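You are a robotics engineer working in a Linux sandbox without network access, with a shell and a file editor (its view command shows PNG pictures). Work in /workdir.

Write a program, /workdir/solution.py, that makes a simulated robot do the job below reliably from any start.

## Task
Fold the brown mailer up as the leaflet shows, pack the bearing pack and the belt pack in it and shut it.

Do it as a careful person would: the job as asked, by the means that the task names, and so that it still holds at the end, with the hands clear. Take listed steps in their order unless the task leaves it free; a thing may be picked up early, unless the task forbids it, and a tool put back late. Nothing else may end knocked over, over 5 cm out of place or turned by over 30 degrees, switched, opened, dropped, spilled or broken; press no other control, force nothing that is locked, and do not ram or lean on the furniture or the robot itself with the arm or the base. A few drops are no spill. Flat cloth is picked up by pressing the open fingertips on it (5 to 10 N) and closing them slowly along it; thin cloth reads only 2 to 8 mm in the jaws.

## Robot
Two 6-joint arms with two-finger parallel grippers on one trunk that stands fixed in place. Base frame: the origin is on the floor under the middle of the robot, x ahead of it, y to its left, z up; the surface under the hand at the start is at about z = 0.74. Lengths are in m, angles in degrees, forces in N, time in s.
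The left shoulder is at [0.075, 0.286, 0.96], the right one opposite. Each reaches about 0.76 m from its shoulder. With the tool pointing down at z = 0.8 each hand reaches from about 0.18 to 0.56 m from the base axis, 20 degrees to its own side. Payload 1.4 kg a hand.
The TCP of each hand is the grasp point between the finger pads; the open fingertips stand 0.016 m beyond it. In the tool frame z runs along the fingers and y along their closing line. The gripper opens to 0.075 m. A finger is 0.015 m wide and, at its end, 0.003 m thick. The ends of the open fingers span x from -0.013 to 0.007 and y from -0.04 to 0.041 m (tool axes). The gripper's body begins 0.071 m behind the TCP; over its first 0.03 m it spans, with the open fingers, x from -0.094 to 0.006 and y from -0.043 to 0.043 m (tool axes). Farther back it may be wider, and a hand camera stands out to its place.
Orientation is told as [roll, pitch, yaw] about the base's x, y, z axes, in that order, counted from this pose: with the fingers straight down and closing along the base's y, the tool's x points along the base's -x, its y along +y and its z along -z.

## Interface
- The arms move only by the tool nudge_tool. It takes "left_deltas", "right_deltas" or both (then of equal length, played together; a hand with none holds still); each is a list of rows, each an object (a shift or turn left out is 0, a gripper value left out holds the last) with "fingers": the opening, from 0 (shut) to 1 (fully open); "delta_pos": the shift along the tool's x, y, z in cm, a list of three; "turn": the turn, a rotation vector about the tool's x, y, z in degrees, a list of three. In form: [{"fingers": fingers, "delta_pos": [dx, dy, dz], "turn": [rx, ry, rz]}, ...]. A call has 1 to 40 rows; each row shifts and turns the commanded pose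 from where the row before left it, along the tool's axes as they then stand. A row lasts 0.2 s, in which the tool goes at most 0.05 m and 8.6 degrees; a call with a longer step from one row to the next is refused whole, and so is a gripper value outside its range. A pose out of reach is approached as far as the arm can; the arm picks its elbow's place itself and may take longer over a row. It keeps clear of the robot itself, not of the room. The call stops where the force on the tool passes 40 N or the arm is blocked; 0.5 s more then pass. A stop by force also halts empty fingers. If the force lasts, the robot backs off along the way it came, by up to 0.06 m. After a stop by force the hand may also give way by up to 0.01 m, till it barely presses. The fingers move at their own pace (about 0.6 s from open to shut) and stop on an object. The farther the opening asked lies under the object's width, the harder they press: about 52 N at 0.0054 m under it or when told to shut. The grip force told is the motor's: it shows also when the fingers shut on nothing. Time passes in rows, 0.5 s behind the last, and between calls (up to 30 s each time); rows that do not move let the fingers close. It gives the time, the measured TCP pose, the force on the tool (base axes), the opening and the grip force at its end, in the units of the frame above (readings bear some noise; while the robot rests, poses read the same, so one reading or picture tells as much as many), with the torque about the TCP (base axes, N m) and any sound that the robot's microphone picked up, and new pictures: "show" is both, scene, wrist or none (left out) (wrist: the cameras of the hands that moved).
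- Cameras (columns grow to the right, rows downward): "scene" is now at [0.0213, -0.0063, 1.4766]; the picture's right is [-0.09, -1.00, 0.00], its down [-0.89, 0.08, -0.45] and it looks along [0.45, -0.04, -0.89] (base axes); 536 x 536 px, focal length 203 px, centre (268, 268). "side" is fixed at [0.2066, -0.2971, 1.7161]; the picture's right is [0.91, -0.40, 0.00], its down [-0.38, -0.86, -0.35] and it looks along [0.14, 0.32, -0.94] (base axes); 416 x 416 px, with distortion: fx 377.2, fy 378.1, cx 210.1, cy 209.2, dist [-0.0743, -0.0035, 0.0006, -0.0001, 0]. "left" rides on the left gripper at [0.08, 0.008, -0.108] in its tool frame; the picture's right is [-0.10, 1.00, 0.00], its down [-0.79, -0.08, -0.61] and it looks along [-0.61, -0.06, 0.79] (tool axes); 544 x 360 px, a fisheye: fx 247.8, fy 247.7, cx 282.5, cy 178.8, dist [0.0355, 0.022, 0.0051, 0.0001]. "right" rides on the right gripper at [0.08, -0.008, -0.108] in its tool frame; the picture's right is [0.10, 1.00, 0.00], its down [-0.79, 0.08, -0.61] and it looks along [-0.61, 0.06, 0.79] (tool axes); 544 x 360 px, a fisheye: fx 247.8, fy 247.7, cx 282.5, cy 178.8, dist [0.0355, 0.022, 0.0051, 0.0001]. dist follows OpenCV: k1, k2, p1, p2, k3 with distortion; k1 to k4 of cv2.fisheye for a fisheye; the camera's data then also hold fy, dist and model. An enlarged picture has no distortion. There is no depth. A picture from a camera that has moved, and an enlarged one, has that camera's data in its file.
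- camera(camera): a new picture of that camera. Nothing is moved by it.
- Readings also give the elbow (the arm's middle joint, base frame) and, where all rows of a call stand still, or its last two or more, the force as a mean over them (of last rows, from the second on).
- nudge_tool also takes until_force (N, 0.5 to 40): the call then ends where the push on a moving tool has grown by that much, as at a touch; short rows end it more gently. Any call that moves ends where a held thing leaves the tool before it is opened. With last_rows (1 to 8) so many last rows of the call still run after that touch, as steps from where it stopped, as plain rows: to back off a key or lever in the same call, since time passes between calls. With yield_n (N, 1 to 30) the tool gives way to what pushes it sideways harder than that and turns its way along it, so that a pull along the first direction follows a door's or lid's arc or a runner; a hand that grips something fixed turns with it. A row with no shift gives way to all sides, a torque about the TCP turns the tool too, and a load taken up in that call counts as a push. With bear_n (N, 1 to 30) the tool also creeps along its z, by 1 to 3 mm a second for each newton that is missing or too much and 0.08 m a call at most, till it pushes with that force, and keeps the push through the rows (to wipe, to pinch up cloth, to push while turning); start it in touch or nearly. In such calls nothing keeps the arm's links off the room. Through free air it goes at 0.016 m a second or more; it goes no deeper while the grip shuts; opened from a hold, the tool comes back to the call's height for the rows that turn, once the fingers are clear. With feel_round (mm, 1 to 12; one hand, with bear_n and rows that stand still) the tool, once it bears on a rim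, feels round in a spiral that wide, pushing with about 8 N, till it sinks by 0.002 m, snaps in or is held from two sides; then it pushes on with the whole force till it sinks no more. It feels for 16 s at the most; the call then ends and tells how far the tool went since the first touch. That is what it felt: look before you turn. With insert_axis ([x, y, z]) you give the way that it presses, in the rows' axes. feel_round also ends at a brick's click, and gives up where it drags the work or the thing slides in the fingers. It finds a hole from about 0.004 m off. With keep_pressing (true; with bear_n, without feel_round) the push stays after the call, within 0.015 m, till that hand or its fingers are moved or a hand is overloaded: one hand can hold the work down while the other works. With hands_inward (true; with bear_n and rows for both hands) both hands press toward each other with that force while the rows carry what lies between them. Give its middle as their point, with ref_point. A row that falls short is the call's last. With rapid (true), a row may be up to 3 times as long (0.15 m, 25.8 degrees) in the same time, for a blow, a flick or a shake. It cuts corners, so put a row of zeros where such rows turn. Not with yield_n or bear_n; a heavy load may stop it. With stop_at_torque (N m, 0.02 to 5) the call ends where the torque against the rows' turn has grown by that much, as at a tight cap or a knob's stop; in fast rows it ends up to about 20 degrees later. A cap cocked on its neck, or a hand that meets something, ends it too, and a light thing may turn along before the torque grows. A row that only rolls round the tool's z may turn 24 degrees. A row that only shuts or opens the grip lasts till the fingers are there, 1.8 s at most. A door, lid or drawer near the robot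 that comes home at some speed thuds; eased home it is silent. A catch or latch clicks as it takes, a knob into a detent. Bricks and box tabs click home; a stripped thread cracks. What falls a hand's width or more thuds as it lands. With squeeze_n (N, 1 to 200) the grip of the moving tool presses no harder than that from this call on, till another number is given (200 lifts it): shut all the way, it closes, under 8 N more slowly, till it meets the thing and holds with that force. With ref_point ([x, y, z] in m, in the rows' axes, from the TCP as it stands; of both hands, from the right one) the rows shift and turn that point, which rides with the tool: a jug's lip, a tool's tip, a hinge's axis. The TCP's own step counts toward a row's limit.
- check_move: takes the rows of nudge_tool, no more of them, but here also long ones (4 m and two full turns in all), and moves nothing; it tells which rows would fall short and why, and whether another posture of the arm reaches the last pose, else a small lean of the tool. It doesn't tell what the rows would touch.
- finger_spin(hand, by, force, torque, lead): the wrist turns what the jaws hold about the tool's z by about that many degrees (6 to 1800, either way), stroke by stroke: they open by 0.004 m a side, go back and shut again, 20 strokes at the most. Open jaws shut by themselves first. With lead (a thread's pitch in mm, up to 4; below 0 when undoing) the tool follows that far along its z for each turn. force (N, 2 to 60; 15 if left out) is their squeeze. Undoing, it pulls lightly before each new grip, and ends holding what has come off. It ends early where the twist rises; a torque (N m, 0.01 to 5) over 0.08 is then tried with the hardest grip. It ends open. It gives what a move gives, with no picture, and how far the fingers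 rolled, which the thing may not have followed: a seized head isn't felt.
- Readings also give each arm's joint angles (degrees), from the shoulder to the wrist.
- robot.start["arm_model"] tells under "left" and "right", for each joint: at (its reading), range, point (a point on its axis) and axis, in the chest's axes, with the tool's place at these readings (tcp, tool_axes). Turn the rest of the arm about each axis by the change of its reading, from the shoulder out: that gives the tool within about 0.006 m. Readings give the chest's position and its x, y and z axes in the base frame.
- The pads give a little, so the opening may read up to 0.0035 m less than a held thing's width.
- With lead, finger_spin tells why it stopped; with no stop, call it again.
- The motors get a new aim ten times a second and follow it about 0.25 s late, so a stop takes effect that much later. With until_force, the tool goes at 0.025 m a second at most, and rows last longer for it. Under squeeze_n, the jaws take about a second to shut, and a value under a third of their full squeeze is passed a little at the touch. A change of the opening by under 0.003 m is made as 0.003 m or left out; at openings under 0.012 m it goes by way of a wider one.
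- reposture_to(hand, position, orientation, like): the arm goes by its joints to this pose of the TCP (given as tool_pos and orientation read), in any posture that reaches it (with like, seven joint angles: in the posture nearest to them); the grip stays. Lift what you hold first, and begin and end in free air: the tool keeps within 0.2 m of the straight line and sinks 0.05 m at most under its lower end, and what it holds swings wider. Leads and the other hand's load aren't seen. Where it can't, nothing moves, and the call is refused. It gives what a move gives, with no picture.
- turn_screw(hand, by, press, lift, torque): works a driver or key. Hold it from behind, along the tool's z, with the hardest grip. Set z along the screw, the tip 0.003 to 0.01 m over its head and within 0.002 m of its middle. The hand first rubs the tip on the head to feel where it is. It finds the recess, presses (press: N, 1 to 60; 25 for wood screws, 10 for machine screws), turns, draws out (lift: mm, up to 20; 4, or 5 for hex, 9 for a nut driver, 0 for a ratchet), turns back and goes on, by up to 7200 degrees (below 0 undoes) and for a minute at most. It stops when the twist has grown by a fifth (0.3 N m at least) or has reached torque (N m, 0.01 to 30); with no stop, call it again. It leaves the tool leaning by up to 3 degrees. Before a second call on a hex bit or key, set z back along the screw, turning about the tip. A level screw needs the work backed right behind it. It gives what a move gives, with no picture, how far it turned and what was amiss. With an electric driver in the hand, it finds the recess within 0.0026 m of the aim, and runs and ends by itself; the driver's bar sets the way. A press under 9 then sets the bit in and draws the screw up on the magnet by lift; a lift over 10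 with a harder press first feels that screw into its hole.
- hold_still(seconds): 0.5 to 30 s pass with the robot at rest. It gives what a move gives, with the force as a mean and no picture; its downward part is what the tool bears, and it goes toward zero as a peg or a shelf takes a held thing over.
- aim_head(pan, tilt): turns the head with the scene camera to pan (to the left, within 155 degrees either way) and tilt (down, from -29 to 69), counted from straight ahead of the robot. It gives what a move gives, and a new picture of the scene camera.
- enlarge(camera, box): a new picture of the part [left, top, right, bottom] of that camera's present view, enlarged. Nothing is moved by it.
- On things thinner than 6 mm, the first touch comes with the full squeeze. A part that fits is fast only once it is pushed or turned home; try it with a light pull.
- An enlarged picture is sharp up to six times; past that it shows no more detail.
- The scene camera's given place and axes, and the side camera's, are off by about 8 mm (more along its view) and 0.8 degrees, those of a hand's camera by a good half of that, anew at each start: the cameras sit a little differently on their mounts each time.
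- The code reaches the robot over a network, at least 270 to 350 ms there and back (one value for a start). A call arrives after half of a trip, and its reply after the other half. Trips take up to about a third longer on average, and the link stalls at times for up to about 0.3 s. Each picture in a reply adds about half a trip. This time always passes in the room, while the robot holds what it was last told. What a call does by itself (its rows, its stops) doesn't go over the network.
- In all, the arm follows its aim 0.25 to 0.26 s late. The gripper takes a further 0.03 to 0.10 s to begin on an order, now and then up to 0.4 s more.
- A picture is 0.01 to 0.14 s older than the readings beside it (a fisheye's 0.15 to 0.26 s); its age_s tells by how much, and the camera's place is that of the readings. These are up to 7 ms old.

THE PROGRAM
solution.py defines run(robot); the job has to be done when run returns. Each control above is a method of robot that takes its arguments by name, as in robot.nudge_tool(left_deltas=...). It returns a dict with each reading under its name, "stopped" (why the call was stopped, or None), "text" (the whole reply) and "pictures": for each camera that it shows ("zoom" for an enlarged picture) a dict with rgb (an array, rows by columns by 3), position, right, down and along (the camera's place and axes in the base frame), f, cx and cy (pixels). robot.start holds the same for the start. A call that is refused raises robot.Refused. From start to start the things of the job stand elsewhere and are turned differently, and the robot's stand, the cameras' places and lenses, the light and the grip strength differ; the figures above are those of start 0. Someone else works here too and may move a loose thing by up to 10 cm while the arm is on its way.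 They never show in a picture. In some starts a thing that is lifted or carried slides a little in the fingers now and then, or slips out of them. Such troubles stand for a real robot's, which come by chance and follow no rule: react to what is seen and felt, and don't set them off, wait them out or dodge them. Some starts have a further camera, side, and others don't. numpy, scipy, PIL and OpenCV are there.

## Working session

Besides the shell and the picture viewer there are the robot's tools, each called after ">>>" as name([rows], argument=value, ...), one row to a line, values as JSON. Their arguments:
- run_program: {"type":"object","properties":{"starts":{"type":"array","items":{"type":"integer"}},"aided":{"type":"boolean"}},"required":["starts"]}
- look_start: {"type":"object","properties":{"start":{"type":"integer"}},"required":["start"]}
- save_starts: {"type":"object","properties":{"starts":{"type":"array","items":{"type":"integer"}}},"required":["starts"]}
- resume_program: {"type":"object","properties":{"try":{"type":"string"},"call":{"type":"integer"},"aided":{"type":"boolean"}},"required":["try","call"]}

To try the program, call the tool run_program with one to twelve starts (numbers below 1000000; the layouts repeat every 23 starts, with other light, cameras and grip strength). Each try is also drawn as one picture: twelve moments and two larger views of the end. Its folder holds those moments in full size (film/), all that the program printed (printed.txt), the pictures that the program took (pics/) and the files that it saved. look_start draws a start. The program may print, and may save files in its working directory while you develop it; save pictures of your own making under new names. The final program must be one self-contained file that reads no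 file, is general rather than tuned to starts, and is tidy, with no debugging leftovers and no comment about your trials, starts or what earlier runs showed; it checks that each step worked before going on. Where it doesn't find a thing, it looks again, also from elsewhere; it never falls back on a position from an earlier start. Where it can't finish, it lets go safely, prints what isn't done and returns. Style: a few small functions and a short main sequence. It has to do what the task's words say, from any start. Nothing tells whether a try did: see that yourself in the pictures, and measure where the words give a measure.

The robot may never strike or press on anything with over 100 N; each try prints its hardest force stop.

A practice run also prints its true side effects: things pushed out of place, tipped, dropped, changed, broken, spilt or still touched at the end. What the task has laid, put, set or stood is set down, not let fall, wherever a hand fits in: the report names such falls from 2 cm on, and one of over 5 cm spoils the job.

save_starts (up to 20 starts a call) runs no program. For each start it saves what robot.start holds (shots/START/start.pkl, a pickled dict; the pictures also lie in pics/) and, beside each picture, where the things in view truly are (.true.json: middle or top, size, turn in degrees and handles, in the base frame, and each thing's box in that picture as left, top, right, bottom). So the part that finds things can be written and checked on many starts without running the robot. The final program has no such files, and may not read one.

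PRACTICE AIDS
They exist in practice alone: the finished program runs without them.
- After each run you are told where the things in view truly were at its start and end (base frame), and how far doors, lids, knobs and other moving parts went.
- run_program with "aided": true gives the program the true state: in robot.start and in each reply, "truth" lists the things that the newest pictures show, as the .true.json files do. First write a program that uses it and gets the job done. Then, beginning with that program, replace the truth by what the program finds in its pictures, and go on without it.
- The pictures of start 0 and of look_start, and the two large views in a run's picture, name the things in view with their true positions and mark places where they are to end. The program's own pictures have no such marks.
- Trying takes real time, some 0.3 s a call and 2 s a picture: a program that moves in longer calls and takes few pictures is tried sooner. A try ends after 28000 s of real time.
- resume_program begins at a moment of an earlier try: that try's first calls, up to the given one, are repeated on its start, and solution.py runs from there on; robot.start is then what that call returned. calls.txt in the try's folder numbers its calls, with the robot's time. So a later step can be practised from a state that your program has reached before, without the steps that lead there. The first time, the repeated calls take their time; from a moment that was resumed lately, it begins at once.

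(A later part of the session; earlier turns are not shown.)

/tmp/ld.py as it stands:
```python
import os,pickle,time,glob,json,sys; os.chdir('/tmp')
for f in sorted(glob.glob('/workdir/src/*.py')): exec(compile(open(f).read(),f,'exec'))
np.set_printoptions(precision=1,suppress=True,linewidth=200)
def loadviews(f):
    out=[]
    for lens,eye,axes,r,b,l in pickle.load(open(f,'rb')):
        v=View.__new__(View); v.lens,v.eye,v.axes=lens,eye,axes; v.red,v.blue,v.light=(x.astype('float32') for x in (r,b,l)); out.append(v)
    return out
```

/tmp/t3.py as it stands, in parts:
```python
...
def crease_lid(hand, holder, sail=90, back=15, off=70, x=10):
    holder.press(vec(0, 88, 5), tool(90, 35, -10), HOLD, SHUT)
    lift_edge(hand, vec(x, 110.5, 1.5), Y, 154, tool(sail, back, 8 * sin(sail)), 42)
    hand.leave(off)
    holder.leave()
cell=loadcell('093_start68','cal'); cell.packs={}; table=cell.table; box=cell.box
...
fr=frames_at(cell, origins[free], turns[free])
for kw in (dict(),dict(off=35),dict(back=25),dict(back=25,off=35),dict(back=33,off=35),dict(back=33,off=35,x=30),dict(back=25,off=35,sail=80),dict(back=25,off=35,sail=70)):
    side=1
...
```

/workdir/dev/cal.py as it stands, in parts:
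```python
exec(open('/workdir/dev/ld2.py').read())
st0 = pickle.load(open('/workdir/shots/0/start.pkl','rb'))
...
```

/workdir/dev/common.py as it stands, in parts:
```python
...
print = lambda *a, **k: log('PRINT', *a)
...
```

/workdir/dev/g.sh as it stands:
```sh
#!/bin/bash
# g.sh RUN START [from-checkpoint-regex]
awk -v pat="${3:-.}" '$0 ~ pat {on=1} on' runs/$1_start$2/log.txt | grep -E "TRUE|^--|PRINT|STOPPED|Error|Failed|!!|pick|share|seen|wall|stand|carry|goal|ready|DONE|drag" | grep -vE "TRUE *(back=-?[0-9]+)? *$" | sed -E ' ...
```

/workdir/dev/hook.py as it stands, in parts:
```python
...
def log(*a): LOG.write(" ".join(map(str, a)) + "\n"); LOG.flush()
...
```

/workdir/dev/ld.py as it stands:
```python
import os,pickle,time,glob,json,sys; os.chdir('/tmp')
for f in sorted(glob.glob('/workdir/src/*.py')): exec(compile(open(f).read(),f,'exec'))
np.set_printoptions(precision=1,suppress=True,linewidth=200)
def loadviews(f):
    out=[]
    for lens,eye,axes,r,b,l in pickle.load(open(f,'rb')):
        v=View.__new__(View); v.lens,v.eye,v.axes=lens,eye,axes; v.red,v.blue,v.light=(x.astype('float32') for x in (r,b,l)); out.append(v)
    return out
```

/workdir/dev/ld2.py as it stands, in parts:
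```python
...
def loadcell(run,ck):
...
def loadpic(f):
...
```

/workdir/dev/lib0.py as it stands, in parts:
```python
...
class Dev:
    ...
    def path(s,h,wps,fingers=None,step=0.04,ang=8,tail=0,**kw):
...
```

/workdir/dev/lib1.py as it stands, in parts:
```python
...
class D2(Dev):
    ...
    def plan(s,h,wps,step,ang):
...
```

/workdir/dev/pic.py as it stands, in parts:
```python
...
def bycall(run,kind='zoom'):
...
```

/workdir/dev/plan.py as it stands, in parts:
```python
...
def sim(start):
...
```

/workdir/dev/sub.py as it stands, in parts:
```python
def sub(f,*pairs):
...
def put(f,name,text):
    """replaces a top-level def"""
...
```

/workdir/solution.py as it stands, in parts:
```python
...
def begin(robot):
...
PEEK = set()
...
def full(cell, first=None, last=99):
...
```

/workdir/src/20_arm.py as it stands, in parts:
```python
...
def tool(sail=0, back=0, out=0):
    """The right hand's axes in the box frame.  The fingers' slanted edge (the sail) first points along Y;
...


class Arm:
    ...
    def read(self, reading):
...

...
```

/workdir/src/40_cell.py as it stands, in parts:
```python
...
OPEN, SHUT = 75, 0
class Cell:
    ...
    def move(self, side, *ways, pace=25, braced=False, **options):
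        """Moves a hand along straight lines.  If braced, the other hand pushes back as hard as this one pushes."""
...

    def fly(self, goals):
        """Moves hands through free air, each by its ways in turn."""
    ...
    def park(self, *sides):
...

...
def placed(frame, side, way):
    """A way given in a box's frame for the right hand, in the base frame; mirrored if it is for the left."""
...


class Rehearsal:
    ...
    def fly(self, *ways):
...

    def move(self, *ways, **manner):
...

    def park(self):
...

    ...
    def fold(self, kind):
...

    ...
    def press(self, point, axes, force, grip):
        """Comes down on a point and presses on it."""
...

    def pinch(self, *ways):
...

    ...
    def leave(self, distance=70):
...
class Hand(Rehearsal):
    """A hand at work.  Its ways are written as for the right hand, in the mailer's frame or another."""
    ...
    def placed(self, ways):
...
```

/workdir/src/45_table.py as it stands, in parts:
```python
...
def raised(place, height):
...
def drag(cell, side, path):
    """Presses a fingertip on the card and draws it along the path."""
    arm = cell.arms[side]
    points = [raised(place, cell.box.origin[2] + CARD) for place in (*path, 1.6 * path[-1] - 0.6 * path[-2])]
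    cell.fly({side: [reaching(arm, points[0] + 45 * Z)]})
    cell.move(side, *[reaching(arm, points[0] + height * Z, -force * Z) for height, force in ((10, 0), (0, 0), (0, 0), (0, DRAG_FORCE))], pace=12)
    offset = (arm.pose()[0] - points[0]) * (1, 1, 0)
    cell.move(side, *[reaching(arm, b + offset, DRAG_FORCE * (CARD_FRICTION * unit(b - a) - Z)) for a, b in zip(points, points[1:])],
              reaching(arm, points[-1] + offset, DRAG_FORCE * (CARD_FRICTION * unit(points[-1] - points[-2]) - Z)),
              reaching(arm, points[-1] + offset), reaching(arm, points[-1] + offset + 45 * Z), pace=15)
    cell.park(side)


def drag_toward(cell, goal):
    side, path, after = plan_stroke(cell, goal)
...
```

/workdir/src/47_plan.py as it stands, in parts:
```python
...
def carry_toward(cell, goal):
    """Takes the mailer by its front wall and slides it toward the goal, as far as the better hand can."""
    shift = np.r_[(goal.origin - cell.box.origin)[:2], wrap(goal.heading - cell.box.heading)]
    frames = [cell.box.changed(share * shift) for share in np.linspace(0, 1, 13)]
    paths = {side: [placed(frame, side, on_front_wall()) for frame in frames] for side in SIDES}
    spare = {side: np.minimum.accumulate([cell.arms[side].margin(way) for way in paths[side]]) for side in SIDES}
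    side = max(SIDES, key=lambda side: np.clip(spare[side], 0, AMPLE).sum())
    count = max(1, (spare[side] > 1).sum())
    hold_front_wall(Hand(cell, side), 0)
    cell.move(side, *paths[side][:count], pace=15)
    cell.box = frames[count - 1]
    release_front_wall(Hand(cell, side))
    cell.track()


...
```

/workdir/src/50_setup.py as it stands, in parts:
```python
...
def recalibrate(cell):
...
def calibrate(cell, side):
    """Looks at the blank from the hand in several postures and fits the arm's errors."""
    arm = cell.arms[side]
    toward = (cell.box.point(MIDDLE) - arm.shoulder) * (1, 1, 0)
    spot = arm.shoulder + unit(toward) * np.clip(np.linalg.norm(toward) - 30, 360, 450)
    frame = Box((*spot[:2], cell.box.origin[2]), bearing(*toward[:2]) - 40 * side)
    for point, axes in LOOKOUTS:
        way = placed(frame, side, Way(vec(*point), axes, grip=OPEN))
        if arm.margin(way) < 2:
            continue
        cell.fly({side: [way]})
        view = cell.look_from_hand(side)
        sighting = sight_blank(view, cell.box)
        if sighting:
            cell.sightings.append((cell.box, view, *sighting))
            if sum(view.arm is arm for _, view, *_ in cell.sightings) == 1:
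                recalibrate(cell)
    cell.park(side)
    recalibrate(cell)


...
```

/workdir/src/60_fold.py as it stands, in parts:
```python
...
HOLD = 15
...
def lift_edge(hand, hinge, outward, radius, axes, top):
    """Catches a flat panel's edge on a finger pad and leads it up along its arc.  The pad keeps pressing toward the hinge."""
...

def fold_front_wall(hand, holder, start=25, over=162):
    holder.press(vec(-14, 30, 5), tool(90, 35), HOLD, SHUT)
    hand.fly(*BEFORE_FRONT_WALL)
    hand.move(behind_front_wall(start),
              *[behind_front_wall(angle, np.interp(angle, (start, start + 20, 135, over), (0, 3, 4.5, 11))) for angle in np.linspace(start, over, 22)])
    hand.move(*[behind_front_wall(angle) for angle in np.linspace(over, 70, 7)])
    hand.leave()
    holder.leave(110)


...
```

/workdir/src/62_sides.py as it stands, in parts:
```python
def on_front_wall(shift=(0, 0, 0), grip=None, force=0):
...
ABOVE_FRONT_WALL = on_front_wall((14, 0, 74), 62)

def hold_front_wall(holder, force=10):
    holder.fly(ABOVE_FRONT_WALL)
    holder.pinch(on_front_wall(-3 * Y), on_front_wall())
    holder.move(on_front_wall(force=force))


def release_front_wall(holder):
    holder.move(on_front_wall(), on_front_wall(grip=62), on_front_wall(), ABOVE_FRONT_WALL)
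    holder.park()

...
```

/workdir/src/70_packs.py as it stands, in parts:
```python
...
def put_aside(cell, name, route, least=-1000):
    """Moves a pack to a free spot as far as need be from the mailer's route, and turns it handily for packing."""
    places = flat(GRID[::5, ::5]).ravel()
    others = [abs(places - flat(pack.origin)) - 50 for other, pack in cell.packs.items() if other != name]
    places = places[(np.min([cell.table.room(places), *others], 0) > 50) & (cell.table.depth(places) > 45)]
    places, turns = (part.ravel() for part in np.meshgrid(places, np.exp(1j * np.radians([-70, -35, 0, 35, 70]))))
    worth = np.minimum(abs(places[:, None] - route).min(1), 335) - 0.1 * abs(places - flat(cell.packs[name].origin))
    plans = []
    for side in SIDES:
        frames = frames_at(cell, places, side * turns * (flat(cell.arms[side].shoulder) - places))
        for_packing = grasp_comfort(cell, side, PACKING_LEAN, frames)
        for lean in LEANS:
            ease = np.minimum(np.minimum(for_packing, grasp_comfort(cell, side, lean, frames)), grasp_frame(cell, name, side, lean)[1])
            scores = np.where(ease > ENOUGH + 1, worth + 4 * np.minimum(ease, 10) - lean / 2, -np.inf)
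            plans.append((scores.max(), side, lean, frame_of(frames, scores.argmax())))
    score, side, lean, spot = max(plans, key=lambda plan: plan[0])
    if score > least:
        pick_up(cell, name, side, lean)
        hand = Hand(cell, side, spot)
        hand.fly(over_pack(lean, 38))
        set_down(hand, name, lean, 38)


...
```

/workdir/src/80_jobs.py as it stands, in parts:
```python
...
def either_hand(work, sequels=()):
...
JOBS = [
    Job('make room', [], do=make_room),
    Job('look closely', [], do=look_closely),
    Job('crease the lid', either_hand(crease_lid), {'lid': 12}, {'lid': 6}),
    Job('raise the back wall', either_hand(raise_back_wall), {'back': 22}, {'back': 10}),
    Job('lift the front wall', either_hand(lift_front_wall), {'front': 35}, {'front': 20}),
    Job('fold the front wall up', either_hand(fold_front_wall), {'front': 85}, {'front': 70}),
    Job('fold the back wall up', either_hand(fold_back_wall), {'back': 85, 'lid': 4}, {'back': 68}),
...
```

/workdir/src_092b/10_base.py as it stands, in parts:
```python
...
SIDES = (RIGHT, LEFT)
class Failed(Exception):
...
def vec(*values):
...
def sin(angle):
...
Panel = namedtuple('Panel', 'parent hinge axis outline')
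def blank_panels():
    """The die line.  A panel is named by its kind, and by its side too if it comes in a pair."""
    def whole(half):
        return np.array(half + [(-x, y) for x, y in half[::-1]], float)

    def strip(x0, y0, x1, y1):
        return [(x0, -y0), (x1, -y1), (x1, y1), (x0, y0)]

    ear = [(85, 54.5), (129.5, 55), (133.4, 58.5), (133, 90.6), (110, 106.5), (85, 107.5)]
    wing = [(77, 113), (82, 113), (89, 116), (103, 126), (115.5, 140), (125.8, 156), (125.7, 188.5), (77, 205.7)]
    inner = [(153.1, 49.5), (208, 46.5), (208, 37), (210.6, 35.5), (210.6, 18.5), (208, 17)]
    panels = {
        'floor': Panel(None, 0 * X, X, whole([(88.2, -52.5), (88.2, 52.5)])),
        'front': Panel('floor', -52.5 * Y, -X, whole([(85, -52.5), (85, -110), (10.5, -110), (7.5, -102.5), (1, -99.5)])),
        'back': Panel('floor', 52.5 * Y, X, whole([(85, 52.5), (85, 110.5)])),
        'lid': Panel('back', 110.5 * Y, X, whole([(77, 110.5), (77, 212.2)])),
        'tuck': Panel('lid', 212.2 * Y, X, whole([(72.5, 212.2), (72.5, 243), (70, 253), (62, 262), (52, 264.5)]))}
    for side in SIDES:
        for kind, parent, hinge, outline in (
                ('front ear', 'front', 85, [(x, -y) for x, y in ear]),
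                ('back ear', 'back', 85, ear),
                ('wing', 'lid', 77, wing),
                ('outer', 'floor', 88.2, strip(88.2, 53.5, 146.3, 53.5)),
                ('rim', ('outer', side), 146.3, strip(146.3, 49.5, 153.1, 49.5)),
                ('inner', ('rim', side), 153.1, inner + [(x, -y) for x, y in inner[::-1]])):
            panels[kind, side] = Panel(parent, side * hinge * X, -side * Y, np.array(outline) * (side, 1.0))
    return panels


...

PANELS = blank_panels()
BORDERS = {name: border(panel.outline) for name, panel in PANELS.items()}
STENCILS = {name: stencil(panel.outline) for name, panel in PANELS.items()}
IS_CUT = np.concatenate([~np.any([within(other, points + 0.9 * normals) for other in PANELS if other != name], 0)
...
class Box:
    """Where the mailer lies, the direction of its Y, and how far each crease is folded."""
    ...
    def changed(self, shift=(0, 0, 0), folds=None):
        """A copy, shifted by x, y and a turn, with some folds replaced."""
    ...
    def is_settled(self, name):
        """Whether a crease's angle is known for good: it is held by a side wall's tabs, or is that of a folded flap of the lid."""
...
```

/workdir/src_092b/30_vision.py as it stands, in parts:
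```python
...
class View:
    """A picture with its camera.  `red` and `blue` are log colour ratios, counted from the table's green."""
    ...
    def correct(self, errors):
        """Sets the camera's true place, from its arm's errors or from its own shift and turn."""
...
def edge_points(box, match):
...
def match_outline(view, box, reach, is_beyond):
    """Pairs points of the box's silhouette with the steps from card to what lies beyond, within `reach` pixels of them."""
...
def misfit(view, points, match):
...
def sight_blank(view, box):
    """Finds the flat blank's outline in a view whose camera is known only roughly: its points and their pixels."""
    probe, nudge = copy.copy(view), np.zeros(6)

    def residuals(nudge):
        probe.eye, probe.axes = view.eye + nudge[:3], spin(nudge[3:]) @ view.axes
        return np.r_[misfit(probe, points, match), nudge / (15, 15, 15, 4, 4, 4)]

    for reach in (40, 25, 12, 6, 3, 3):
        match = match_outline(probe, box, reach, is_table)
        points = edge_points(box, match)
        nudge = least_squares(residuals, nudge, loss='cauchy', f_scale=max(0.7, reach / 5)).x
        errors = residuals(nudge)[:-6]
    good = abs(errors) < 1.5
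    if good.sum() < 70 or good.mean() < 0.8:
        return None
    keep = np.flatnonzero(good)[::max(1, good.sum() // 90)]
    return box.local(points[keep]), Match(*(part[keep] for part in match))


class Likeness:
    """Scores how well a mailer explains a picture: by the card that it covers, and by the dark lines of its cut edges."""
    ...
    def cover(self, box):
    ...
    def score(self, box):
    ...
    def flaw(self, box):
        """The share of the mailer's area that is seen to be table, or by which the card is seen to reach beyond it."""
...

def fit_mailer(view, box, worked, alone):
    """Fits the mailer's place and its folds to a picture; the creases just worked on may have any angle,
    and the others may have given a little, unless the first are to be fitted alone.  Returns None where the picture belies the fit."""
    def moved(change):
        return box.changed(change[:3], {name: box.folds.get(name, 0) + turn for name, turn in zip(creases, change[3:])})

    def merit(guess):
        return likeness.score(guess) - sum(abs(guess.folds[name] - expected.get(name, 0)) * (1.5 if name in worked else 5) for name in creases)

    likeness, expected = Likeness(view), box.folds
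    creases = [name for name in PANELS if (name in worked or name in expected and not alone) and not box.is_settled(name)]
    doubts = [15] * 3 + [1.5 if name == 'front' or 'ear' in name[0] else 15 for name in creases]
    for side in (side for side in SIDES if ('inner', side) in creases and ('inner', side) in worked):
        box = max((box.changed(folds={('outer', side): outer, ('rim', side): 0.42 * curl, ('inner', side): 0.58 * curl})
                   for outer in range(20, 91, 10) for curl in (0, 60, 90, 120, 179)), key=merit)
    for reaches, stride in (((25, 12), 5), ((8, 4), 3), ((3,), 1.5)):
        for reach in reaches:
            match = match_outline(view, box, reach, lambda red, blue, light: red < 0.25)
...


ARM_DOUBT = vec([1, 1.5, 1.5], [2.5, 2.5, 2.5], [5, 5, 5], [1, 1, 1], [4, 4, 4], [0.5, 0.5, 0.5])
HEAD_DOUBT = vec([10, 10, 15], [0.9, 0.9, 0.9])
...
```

```bash
cd /workdir; cp -r src src_093; cat dev/sub.py; python3 - <<'E'
exec(open('/workdir/dev/sub.py').read())
sub('30',("    probe, nudge = copy.copy(view), np.zeros(6)\n","    probe, nudge, doubts = copy.copy(view), np.zeros(6), vec(15, 15, 15, 4, 4, 4)\n"),
 ("nudge / (15, 15, 15, 4, 4, 4)]","nudge / doubts]"),
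 ("    if good.sum() < 70 or good.mean() < 0.8:","    if good.sum() < 70 or good.mean() < 0.8 or abs(nudge / doubts).max() > 3.5:"),
 ("""    likeness, expected = Likeness(view), box.folds
    creases = [name for name in PANELS if (name in worked or name in expected and not alone) and not box.is_settled(name)]
""","""    likeness, can_rock = Likeness(view), box.folds.get('front', 0) > 50 > box.folds.get('back', 0)
    box = max((box.changed(folds={'floor': rock}) for rock in {0, can_rock and box.folds['back']}), key=likeness.score)
    expected = box.folds
    creases = [name for name in CREASES if (name in worked or name in expected and not alone) and not box.is_settled(name)]
"""))
sub('10',("'floor': Panel(None, 0 * X, X, whole(","'floor': Panel(None, 52.5 * Y, -X, whole("),
 ("PANELS = blank_panels()\n","PANELS = blank_panels()\nCREASES = list(PANELS)[1:]              # the floor's fold is how far the mailer has rocked onto its back wall\n"))
sub('50',("""    cell.park(side)
    recalibrate(cell)
""","""    cell.park(side)
    recalibrate(cell)
    return sum(box is cell.box and view.arm is arm for box, view, *_ in cell.sightings) > 1
"""),('''fits the arm's errors."""
    arm = cell.arms[side]''','''fits the arm's errors.  Tells whether it saw enough."""
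    arm = cell.arms[side]'''),
("""    for side in SIDES:
        calibrate(cell, side)
    return True
""","""    return all([calibrate(cell, side) for side in SIDES])
"""))
sub('60',("""def fold_front_wall(hand, holder, start=25, over=162):
""","""def fold_front_wall(hand, holder):
    start, over = np.clip(hand.fold('front') - 10, 25, 70), 162
"""))
sub('80',("either_hand(fold_front_wall), {'front': 85}, {'front': 70}),","either_hand(fold_front_wall), {'front': 80, **{('front ear', side): -25 for side in SIDES}}, {'front': 68}),"),
 ("{'lid': 12}, {'lid': 6}","{'lid': 9}, {'lid': 5}"))
E
cat > /tmp/t5.py <<'E'
exec(open('/workdir/dev/ld2.py').read()); sys.path.insert(0,'/workdir/dev'); from pic import bycall
def show(b): return f'{b.origin} {b.heading:.1f} '+' '.join(f'{k}={v:.0f}' for k,v in b.folds.items()) if b else None
J=[j for j in JOBS if j.name=='fold the front wall up'][0]
for s in (57,47,46,48,50,54,56,64,65,67):
    run=f'093_start{s}'; cell=loadcell(run,'j4'); m=bycall(run); log=open(f'/workdir/runs/{run}/log.txt').read()
    part=log[log.index('-- fold the front wall up'):]; n=int(re.search(r'\[(\d+)\] TRUE',part)[1]); print(s,re.search(r'TRUE.*',part)[0])
    v=View(loadpic(m[n])).correct(cell.head_errors); b=fit_mailer(v,cell.box.changed(folds=J.folds),list(J.folds),False); print('   ',show(b))
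    if s==47:
        g=Box((400.2,1.7,743.5),0,b.folds)
        for n in (135,141):
            g=fit_mailer(View(loadpic(m[n])).correct(cell.head_errors),g,[],False); print('   tipped',show(g))
E
python3 /tmp/t5.py
```

```text
def sub(f,*pairs):
    import glob
    f=glob.glob(f'/workdir/src/{f}*')[0]; s=open(f).read()
    for a,b in pairs:
        if a not in s: print('!!! NOT FOUND',f,a[:70])
        s=s.replace(a,b)
    open(f,'w').write(s)
def put(f,name,text):
    """replaces a top-level def"""
    import glob,re
    f=glob.glob(f'/workdir/src/{f}*')[0]; s=open(f).read()
    m=re.search(r'^def %s\(.*?(?=^\S|\Z)'%name,s,re.S|re.M)
    m=re.compile(r'^def %s\(.*?\n(?=^\S|\Z)'%name,re.S|re.M).search(s)
    open(f,'w').write(s[:m.start()]+(text.strip('\n')+'\n\n\n' if text.strip() else '')+s[m.end():])
57 TRUE [0.381, -0.091, 0.742] -45.0 tilt 0 front=80 frontEL=-24 frontER=-24
    [379.8 -87.5 743. ] -43.9 lid=12 back=14 front=80 ('front ear', 1)=-24 ('front ear', -1)=-27 floor=0
47 TRUE [0.343, -0.016, 0.742] -39.0 tilt 0 back=17 front=80 frontEL=-24 frontER=-24
    [344.7 -16.7 743.5] -38.6 lid=4 back=19 front=81 ('front ear', 1)=-26 ('front ear', -1)=-25 floor=0
   tipped [403.4   1.3 743.5] 0.2 lid=7 back=19 front=80 ('front ear', 1)=-25 ('front ear', -1)=-24 floor=19
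   tipped [419.1   7.9 743.5] -0.7 lid=10 back=17 front=80 ('front ear', 1)=-24 ('front ear', -1)=-24 floor=19
46 TRUE back=18 front=81 frontEL=-27 frontER=-27
    [353.5  25.6 742.4] 41.6 lid=8 back=18 front=81 ('front ear', 1)=-27 ('front ear', -1)=-26 floor=0
48 TRUE front=81 frontEL=-33 frontER=-33
    None
50 TRUE back=20 front=79 frontEL=-21 frontER=-21
    [350.9  43.1 740.6] 41.6 lid=9 back=41 front=64 ('front ear', 1)=-29 ('front ear', -1)=-19 floor=15
54 TRUE [0.372, -0.053, 0.742] -43.0 tilt 0 back=18 front=80 frontEL=-24 frontER=-24
    [366.4 -53.9 742.6] -43.1 lid=9 back=19 front=80 ('front ear', 1)=-24 ('front ear', -1)=-24 floor=0
56 TRUE [0.426, 0.006, 0.741] -7.0 tilt 0 front=81 frontEL=-34 frontER=-34
    None
64 TRUE [0.352, 0.029, 0.742] 39.0 tilt 0 back=19 front=80 frontEL=-29 frontER=-29
    [351.   35.9 741.7] 40.4 lid=11 back=17 front=81 ('front ear', 1)=-28 ('front ear', -1)=-29 floor=0
65 TRUE [0.424, 0.003, 0.741] -15.0 tilt 0 front=79 frontEL=-20 frontER=-20
    None
67 TRUE back=17 front=80 frontEL=-26 frontER=-26
    [361.   39.1 743.2] 42.1 lid=12 back=15 front=79 ('front ear', 1)=-25 ('front ear', -1)=-25 floor=0
```

```bash
cd /workdir; python3 - <<'E'
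exec(open('/workdir/dev/sub.py').read())
s=open('/workdir/src/30_vision.py').read()
a,b=s.index('def fit_mailer'),s.index('ARM_DOUBT =')
s=s[:a]+'''def fit_folds(likeness, box, worked, alone):
    """Fits the mailer's place and its folds to a picture; the creases just worked on may have any angle,
    and the others may have given a little, unless the first are to be fitted alone.  Returns the merit and the mailer."""
    def moved(change):
        return box.changed(change[:3], {name: box.folds.get(name, 0) + turn for name, turn in zip(creases, change[3:])})

    def merit(guess):
        return likeness.score(guess) - sum(abs(guess.folds[name] - expected.get(name, 0)) * (1.5 if name in worked else 5) for name in creases)

    view, expected = likeness.view, box.folds
    creases = [name for name in CREASES if (name in worked or name in expected and not alone) and not box.is_settled(name)]
    doubts = [15] * 3 + [1.5 if name == 'front' or 'ear' in name[0] else 15 for name in creases]
    for side in (side for side in SIDES if ('inner', side) in creases and ('inner', side) in worked):
        box = max((box.changed(folds={('outer', side): outer, ('rim', side): 0.42 * curl, ('inner', side): 0.58 * curl})
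                   for outer in range(20, 91, 10) for curl in (0, 60, 90, 120, 179)), key=merit)
    for reaches, stride in (((25, 12), 5), ((8, 4), 3), ((3,), 1.5)):
        for reach in reaches:
            match = match_outline(view, box, reach, lambda red, blue, light: red < 0.25)
            box = moved(least_squares(lambda change: np.r_[misfit(view, edge_points(moved(change), match), match), change / doubts],
                                      np.zeros(len(doubts)), loss='cauchy', f_scale=max(0.7, reach / 5), max_nfev=6).x)
        for name in creases:
            angles = [box.folds[name] + stride * step for step in range(-3, 4)]
            if stride > 4:
                angles += list(range(-50 if 'ear' in name[0] else -10, 125, 5) if name in worked else expected[name] + np.arange(-30, 21, 5))
            box = max((box.changed(folds={name: angle}) for angle in angles), key=merit)
    return merit(box), box


def fit_mailer(view, box, worked, alone):
    """The mailer as a picture shows it, or None where the picture belies the fit.  Once its front wall is up,
    it may have rocked onto a back wall that is only half raised."""
    likeness, back = Likeness(view), box.folds.get('back', 0)
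    rocks = (0, back) if box.folds.get('front', 0) > 50 > back else (0,)
    box = max((fit_folds(likeness, box.changed(folds={'floor': rock}), worked, alone) for rock in rocks), key=lambda fit: fit[0])[1]
    return box if likeness.flaw(box) < 0.03 and likeness.card[likeness.cover(box) > 0].mean() > 0.35 else None


'''+s[b:]
open('/workdir/src/30_vision.py','w').write(s)
E
cat > /tmp/t5.py <<'E'
exec(open('/workdir/dev/ld2.py').read()); sys.path.insert(0,'/workdir/dev'); from pic import bycall
def show(b): return f'{b.origin[:2]} {b.heading:.1f} '+' '.join(f'{k if isinstance(k,str) else "E"}={v:.0f}' for k,v in b.folds.items()) if b else None
_ff=fit_folds
def fit_folds(*a):
    r=_ff(*a); M.append(round(r[0])); return r
J=[j for j in JOBS if j.name=='fold the front wall up'][0]; rng=np.random.default_rng(0)
for run in [f'093_start{s}' for s in (57,47,46,48,50,54,56,64,65,67)]+['092_start61']:
    ck=sorted(glob.glob(f'/workdir/runs/{run}/ck_pre{5 if run[2]=="3" else 4}_*'))[0].split('ck_')[1][:-4]; cell=loadcell(run,ck); m=bycall(run); log=open(f'/workdir/runs/{run}/log.txt').read()
    part=log[log.index('-- fold the front wall up'):]; n=int(re.search(r'\[(\d+)\] TRUE',part)[1]); print(run,re.search(r'TRUE.*',part)[0])
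    v=View(loadpic(m[n])).correct(cell.head_errors); M=[]; b=fit_mailer(v,cell.box.changed(rng.normal(0,(4,4,1.5)),folds=J.folds),list(J.folds),False); print('   ',show(b),M)
    if run[-2:]=='47':
        g=Box((400.2,1.7,743.5),0,b.folds)
        for n in (135,141):
            M=[]; g=fit_mailer(View(loadpic(m[n])).correct(cell.head_errors),g,[],False); print('   tipped',show(g),M)
E
python3 /tmp/t5.py; W=130 dev/g.sh 092 61 "fold the front" | head -14
```

```text
093_start57 TRUE [0.381, -0.091, 0.742] -45.0 tilt 0 front=80 frontEL=-24 frontER=-24
    [379.8 -87.5] -43.9 lid=12 back=14 front=80 E=-24 E=-27 floor=0 [85713, 83941]
093_start47 TRUE [0.343, -0.016, 0.742] -39.0 tilt 0 back=17 front=80 frontEL=-24 frontER=-24
    [344.7 -16.7] -38.6 lid=4 back=19 front=81 E=-24 E=-25 floor=0 [82955, 79663]
   tipped [403.4   1.3] 0.2 lid=7 back=19 front=81 E=-25 E=-23 floor=19 [58464, 67183]
   tipped [419.1   7.9] -0.7 lid=10 back=17 front=80 E=-25 E=-23 floor=19 [57719, 67358]
093_start46 TRUE back=18 front=81 frontEL=-27 frontER=-27
    [353.5  25.6] 41.6 lid=8 back=18 front=81 E=-27 E=-28 floor=0 [86640, 83539]
093_start48 TRUE front=81 frontEL=-33 frontER=-33
    [440.    6.8] -6.0 lid=16 back=24 front=81 E=-31 E=-32 floor=0 [84252, 77535]
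093_start50 TRUE back=20 front=79 frontEL=-21 frontER=-21
    [360.5  50.8] 41.4 lid=9 back=19 front=80 E=-20 E=-21 floor=0 [87305, 79837]
093_start54 TRUE [0.372, -0.053, 0.742] -43.0 tilt 0 back=18 front=80 frontEL=-24 frontER=-24
    [366.4 -53.9] -43.1 lid=12 back=19 front=80 E=-24 E=-24 floor=0 [83597, 75926]
093_start56 TRUE [0.426, 0.006, 0.741] -7.0 tilt 0 front=81 frontEL=-34 frontER=-34
    [419.5   7.3] -7.2 lid=3 back=23 front=82 E=-33 E=-33 floor=0 [83333, 77416]
093_start64 TRUE [0.352, 0.029, 0.742] 39.0 tilt 0 back=19 front=80 frontEL=-29 frontER=-29
    [351.   35.9] 40.4 lid=11 back=17 front=81 E=-28 E=-29 floor=0 [86403, 82882]
093_start65 TRUE [0.424, 0.003, 0.741] -15.0 tilt 0 front=79 frontEL=-20 frontER=-20
    [429.5  -3.2] -15.4 lid=7 back=20 front=80 E=-19 E=-19 floor=0 [85110, 79608]
093_start67 TRUE back=17 front=80 frontEL=-26 frontER=-26
    [361.   39.1] 42.1 lid=12 back=15 front=79 E=-25 E=-25 floor=0 [85087, 80155]
092_start61 TRUE [0.356, -0.041, 0.758] -42.0 tilt 18 back=18 front=81 frontEL=-32 frontER=-32
    [361.7 -44.3] -42.8 lid=12 back=12 front=86 E=-32 E=-31 floor=16 [70255, 73429]
-- fold the front wall up fold_front_wall -1 9
 [156] TRUE [0.356, -0.041, 0.758] -42.0 tilt 18 back=18 front=81 frontEL=-32 frontER=-32
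 seen [360.7 -44.2 742.1] -42.6 back=-2 front=120
 goal [382.5 39.1 742.1] -1 9
 carry
 [163] TRUE [0.274, -0.353, 0.862] -80.0 tilt 33 back=40 front=93 lid=19 backEL=1 innerR=2 outerR=4 rimR=2
 seen [ 285.3 -430.8 742.1] -58.5 lid=22 back=-8 front=106
 carry
 !! 166 stopped in row 9 (right hand): the arm was blocked (forearm on something outside); the commanded pose is now the measured 
PRINT fold the back wall up: a move was cut short: stopped in row 9 (right hand): the arm was blocked (forearm on something outsid
 !! 167 stopped in row 8 (right hand): the arm was blocked; the commanded pose is now the measured one []
 [170] TRUE [0.307, -0.273, 0.797] -40.0 tilt 35 back=24 front=81 lid=12 frontER=-29 outerL=1 outerR=3 rimL=1
 seen [ 283. -399.1 742.1] -52.0 lid=50 back=114
 goal [392.2 18.9 742.1] -1 9
```

```bash
cd /workdir; python3 - <<'E'
exec(open('/workdir/dev/sub.py').read())
sub('62',("""def hold_front_wall(holder, force=10):
    holder.fly(ABOVE_FRONT_WALL)
    holder.pinch(on_front_wall(-3 * Y), on_front_wall())
    holder.move(on_front_wall(force=force))


def release_front_wall(holder):
    holder.move(on_front_wall(), on_front_wall(grip=62), on_front_wall(), ABOVE_FRONT_WALL)
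""","""def hold_front_wall(holder, force=10, shift=0 * Z):
    holder.fly(ABOVE_FRONT_WALL)
    holder.pinch(on_front_wall(shift - 3 * Y), on_front_wall(shift))
    holder.move(on_front_wall(shift, force=force))


def release_front_wall(holder, shift=0 * Z):
    holder.move(on_front_wall(shift), on_front_wall(shift, 62), on_front_wall(shift), ABOVE_FRONT_WALL)
"""))
sub('47',('''as far as the better hand can."""
''','''as far as the better hand can.
    Till the back wall is up the grip is low, which sets the floor down if the mailer has rocked."""
    lower = -27 * Z * (cell.box.folds['back'] < 50)
'''),("placed(frame, side, on_front_wall())","placed(frame, side, on_front_wall(lower))"),
("hold_front_wall(Hand(cell, side), 0)","hold_front_wall(Hand(cell, side), 0, lower)"),("release_front_wall(Hand(cell, side))","release_front_wall(Hand(cell, side), lower)"))
E
python3 - <<'E'
s=open('/tmp/t3.py').read()
s=s.replace("tool(sail, back, 8 * sin(sail))","tool(sail, back, out)").replace("x=10)","x=10, out=8)")
a=s.index("for kw in"); b=s.index("\n",a)
s=s[:a]+"for kw in (dict(back=25,off=35,sail=70,out=12),dict(back=20,off=35,sail=70,out=10),dict(back=15,off=35,sail=65,out=10),dict(back=25,off=35,sail=75,out=10),dict(back=15,off=35,sail=60,out=10),dict(back=25,off=35,sail=90,out=4),dict(back=30,off=35,sail=80,out=8)):"+s[b:]
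exec(s)
E
sed -n '/^def crease_lid/,/holder.leave/p' src/60_fold.py; awk '/-- crease the lid/{c++} c==2' runs/093_start64/log.txt | head -12 | cut -c1-130
```

```text
{'back': 25, 'off': 35, 'sail': 70, 'out': 12} 7.2 7 0 [ 306.2 -191.   743.6] -16 15 (7.2, 75.8, -1, ((0.0), (88.0), (45.0)), ((54.0), (65.0), (49.0), (36.0), (69.0), (-49.0)))
{'back': 20, 'off': 35, 'sail': 70, 'out': 10} 7.2 6 0 [ 306.2 -191.   743.6] -16 15 (7.2, 75.8, -1, ((0.0), (88.0), (45.0)), ((54.0), (65.0), (49.0), (36.0), (69.0), (-49.0)))
{'back': 15, 'off': 35, 'sail': 65, 'out': 10} 5.4 4 0 [ 306.2 -191.   743.6] -16 15 (5.4, 42.7, 1, ((2.0), (256.0), (45.0)), ((1.0), (65.0), (45.0), (67.0), (72.0), (-46.0)))
{'back': 25, 'off': 35, 'sail': 75, 'out': 10} 7.2 9 0 [ 306.2 -191.   743.6] -16 15 (7.2, 75.8, -1, ((0.0), (88.0), (45.0)), ((54.0), (65.0), (49.0), (36.0), (69.0), (-49.0)))
{'back': 15, 'off': 35, 'sail': 60, 'out': 10} 6.4 5 0 [ 306.2 -191.   743.6] -16 15 (6.4, 44.5, 1, ((0.0), (256.0), (45.0)), ((1.0), (63.0), (47.0), (65.0), (73.0), (-41.0)))
{'back': 25, 'off': 35, 'sail': 90, 'out': 4} 8.7 19 1 [ 298.8 -212.1  743.6] -6 25 (8.7, 46.2, 1, ((10.0), (254.0), (43.0)), ((2.0), (61.0), (52.0), (67.0), (65.0), (-82.0)))
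{'back': 30, 'off': 35, 'sail': 80, 'out': 8} 9.3 16 1 [ 298.8 -212.1  743.6] -6 25 (9.3, 43.5, 1, ((7.0), (254.0), (44.0)), ((-0.0), (61.0), (53.0), (64.0), (59.0), (-72.0)))
def crease_lid(hand, holder, sail=90):
    """Bends the lid up a little by the tuck flap's edge, so that a finger fits under it."""
    holder.press(vec(0, 88, 5), tool(90, 35, -10), HOLD, SHUT)
    lift_edge(hand, vec(10, 110.5, 1.5), Y, 154, tool(sail, 15, 8 * sin(sail)), 42)
    hand.leave()
    holder.leave()
-- crease the lid crease_lid -1 8
== checkpoint pre2_80 call 80 t 175
81 181s r aim [ 0. 88. 45.] err [-1.3 -4.5 -6.7] F [ -1. -10.   1.] o 0.0 
82 184s r aim [ 0. 88.  5.] err [ 0.8 -9.4 -2.5] F [ 2.  1. 24.] o 0.0 
83 187s l aim [-10. 254.  44.] err [-3.9 -3.1 -5.8] F [-8. -7.  0.] o 40.2 
84 190s l aim [-10. 254.   4.] err [-5.2 -2.4 -0.8] F [2. 3. 7.] o 40.2 
85 196s l aim [-10. 234.  59.] err [-3.6  9.2  2. ] F [-8. -8. -0.] o 40.2 
86 198s l aim [-28. 244. 126.] err [ 2.6 -2.1 -1.5] F [ 0. -1. -3.] o 40.2 
88 203s r aim [40. 78. 61.] err [-0.9  2.   3.2] F [-0. -1. -3.] o 0.0 
  [90] TRUE [0.351, 0.03, 0.741] 37.0 tilt 0 back=-0 lid=8
  seen [349.4  36.8 741.7] 38.3 lid=8
== checkpoint j2 call 90 t 208
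```

```bash
cd /workdir; python3 - <<'E'
s=open('/tmp/t3.py').read()
s=s.replace("tool(sail, back, 8 * sin(sail))","tool(sail, back, out)").replace("x=10)","x=10, out=8, ho=-10, hb=35)").replace("tool(90, 35, -10)","tool(90, hb, ho)")
a=s.index("for kw in"); b=s.index("\n",a)
s=s[:a]+"for kw in (dict(back=25,off=35,ho=-20),dict(back=25,off=35,ho=-28),dict(back=32,off=35,ho=-25),dict(back=20,off=35,ho=-25),dict(back=15,off=35,ho=-25),dict(back=25,off=35,ho=-32,hb=25)):"+s[b:]
exec(s)
E
```

```text
{'back': 25, 'off': 35, 'ho': -20} 11.9 24 7 [ 320.5 -177.1  743.6] -26 15 (11.9, 53.7, 1, ((10.0), (254.0), (44.0)), ((-5.0), (58.0), (58.0), (61.0), (64.0), (-67.0)))
{'back': 25, 'off': 35, 'ho': -28} 18.2 67 35 [ 334.8 -163.1  743.6] -36 15 (18.2, 53.5, 1, ((10.0), (254.0), (44.0)), ((-8.0), (53.0), (68.0), (53.0), (64.0), (-59.0)))
{'back': 32, 'off': 35, 'ho': -25} 17.9 67 32 [ 342.2 -142.   743.6] -36 5 (17.9, 82.3, -1, ((0.0), (88.0), (45.0)), ((50.0), (57.0), (68.0), (22.0), (62.0), (-76.0)))
{'back': 20, 'off': 35, 'ho': -25} 14.4 36 14 [ 334.8 -163.1  743.6] -36 15 (14.4, 80.7, -1, ((0.0), (88.0), (45.0)), ((52.0), (60.0), (63.0), (24.0), (63.0), (-74.0)))
{'back': 15, 'off': 35, 'ho': -25} 11.9 25 9 [ 342.2 -142.   743.6] -46 5 (11.9, 83.9, -1, ((0.0), (88.0), (45.0)), ((50.0), (62.0), (58.0), (32.0), (57.0), (-86.0)))
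{'back': 25, 'off': 35, 'ho': -32, 'hb': 25} 20.0 121 70 [ 327.9 -156.   743.6] -46 5 (20.7, 71.9, -1, ((0.0), (88.0), (45.0)), ((56.0), (56.0), (72.0), (17.0), (71.0), (-81.0)))
```

```bash
cd /workdir; python3 - <<'E'
exec(open('/workdir/dev/sub.py').read())
put('60','crease_lid','''
def crease_lid(hand, holder):
    """Bends the lid up a little by the tuck flap's edge, so that a finger fits under it."""
    holder.press(vec(0, 88, 5), tool(90, 28, -26), HOLD, SHUT)
    lift_edge(hand, vec(10, 110.5, 1.5), Y, 154, tool(90, 18, 8), 42)
    hand.leave(45)
    holder.leave()
''')
E
cat > /tmp/t6.py <<'E'
exec(open('/workdir/dev/plan.py').read().split("if __name__")[0])
def world(s):
    c=loadcell(s,'cal'); return c.box,c.packs,c.table
class Sim2(Sim):
    def __init__(s,start):
        super().__init__(start); s.parked_swing=loadcell(start,'cal').parked_swing if hasattr(loadcell(start,'cal'),'parked_swing') else {1:-68,-1:0}
Sim_=Sim; Sim=Sim2
for s in sys.argv[1:]: sim(s)
E
python3 /tmp/t6.py 093_start68 093_start57; python3 dev/plan.py 13 14 6 15
```

```text
093_start68 e335 a-46 end-374:  P(belt,R,0) DRAW P(bear,R,33)dddd 2R:7 cal5 cal5 2R:7d 3R:10 4L:20d 5L:20 6R:6 7R:4c 8L:14c 9R:11 10R:11 11L:20c 12L:8 13R:20 P(belt,R,33) 14R:20 P(bear,R,33)c 15L:9c 16R:6 17R:6 (16s)
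093_start57 e284 a-44 end-378:  DRAW P(belt,R,0) P(bear,L,33)d 2R:15 cal5 cal5 2R:15 3R:8 4L:7d 5L:13 6R:11c 7R:14c 8L:14 9R:15c 10R:8 11L:20 12L:8 13R:20 P(belt,R,33) 14L:11 P(bear,L,33) 15L:10 16R:13 17R:13 (7s)
13 e333 a-45 end-382:  P(bear,R,33)d 2R:9 cal5 cal5 2R:9d 3R:13d 4L:20 5L:20 6R:7c 7R:11c 8L:14c 9R:13 10R:12 11L:20c 12L:11 13R:20 P(belt,R,33) 14R:20 P(bear,R,33)c 15L:10c 16R:6 17R:6 (19s)
14 e283 a-45 end-382:  P(bear,R,18)d 2R:13 cal5 cal5 2R:13d 3R:15 4L:13 5L:11c 6R:13 7R:13c 8L:14 9R:15c 10R:8 11L:20 12L:7 13R:20 P(belt,R,33) 14R:20 P(bear,R,33) 15L:10 16R:13 17R:13 (11s)
6 e274 a-0 end-479:  DRAW P(belt,R,0) P(bear,L,0)d 2R:6 cal5 cal5 2R:6 3R:10 4L:17 5L:8c 6R:10 7R:15 8L:14 9R:12 10R:9 11L:19 12L:9 13R:20 P(belt,R,33) 14L:20 P(bear,L,33)c 15R:13 16R:16 17L:17 (10s)
15 e333 a0 end-479:  P(belt,R,33) P(bear,L,18)dd 2R:4 cal5 cal5 2R:4 3R:6 4L:13 5L:11c 6R:16 7R:15c 8L:8 9R:12 10R:12 11L:12 12L:12 13R:20 P(belt,R,33) 14L:20 P(bear,L,33) 15R:8 16R:9 17L:15 (11s)
```

```bash
cd /workdir; cat > dev/f.py <<'E'
PEEK |= {'shut_lid', 'roll_flat_flap', 'roll_curled_flap', 'fold_back_wall'}
def run(robot): full(begin(robot))
E
python3 dev/mk.py dev/f.py; python3 -m pyflakes solution.py 2>/dev/null | head
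```

```text
(no output)
```

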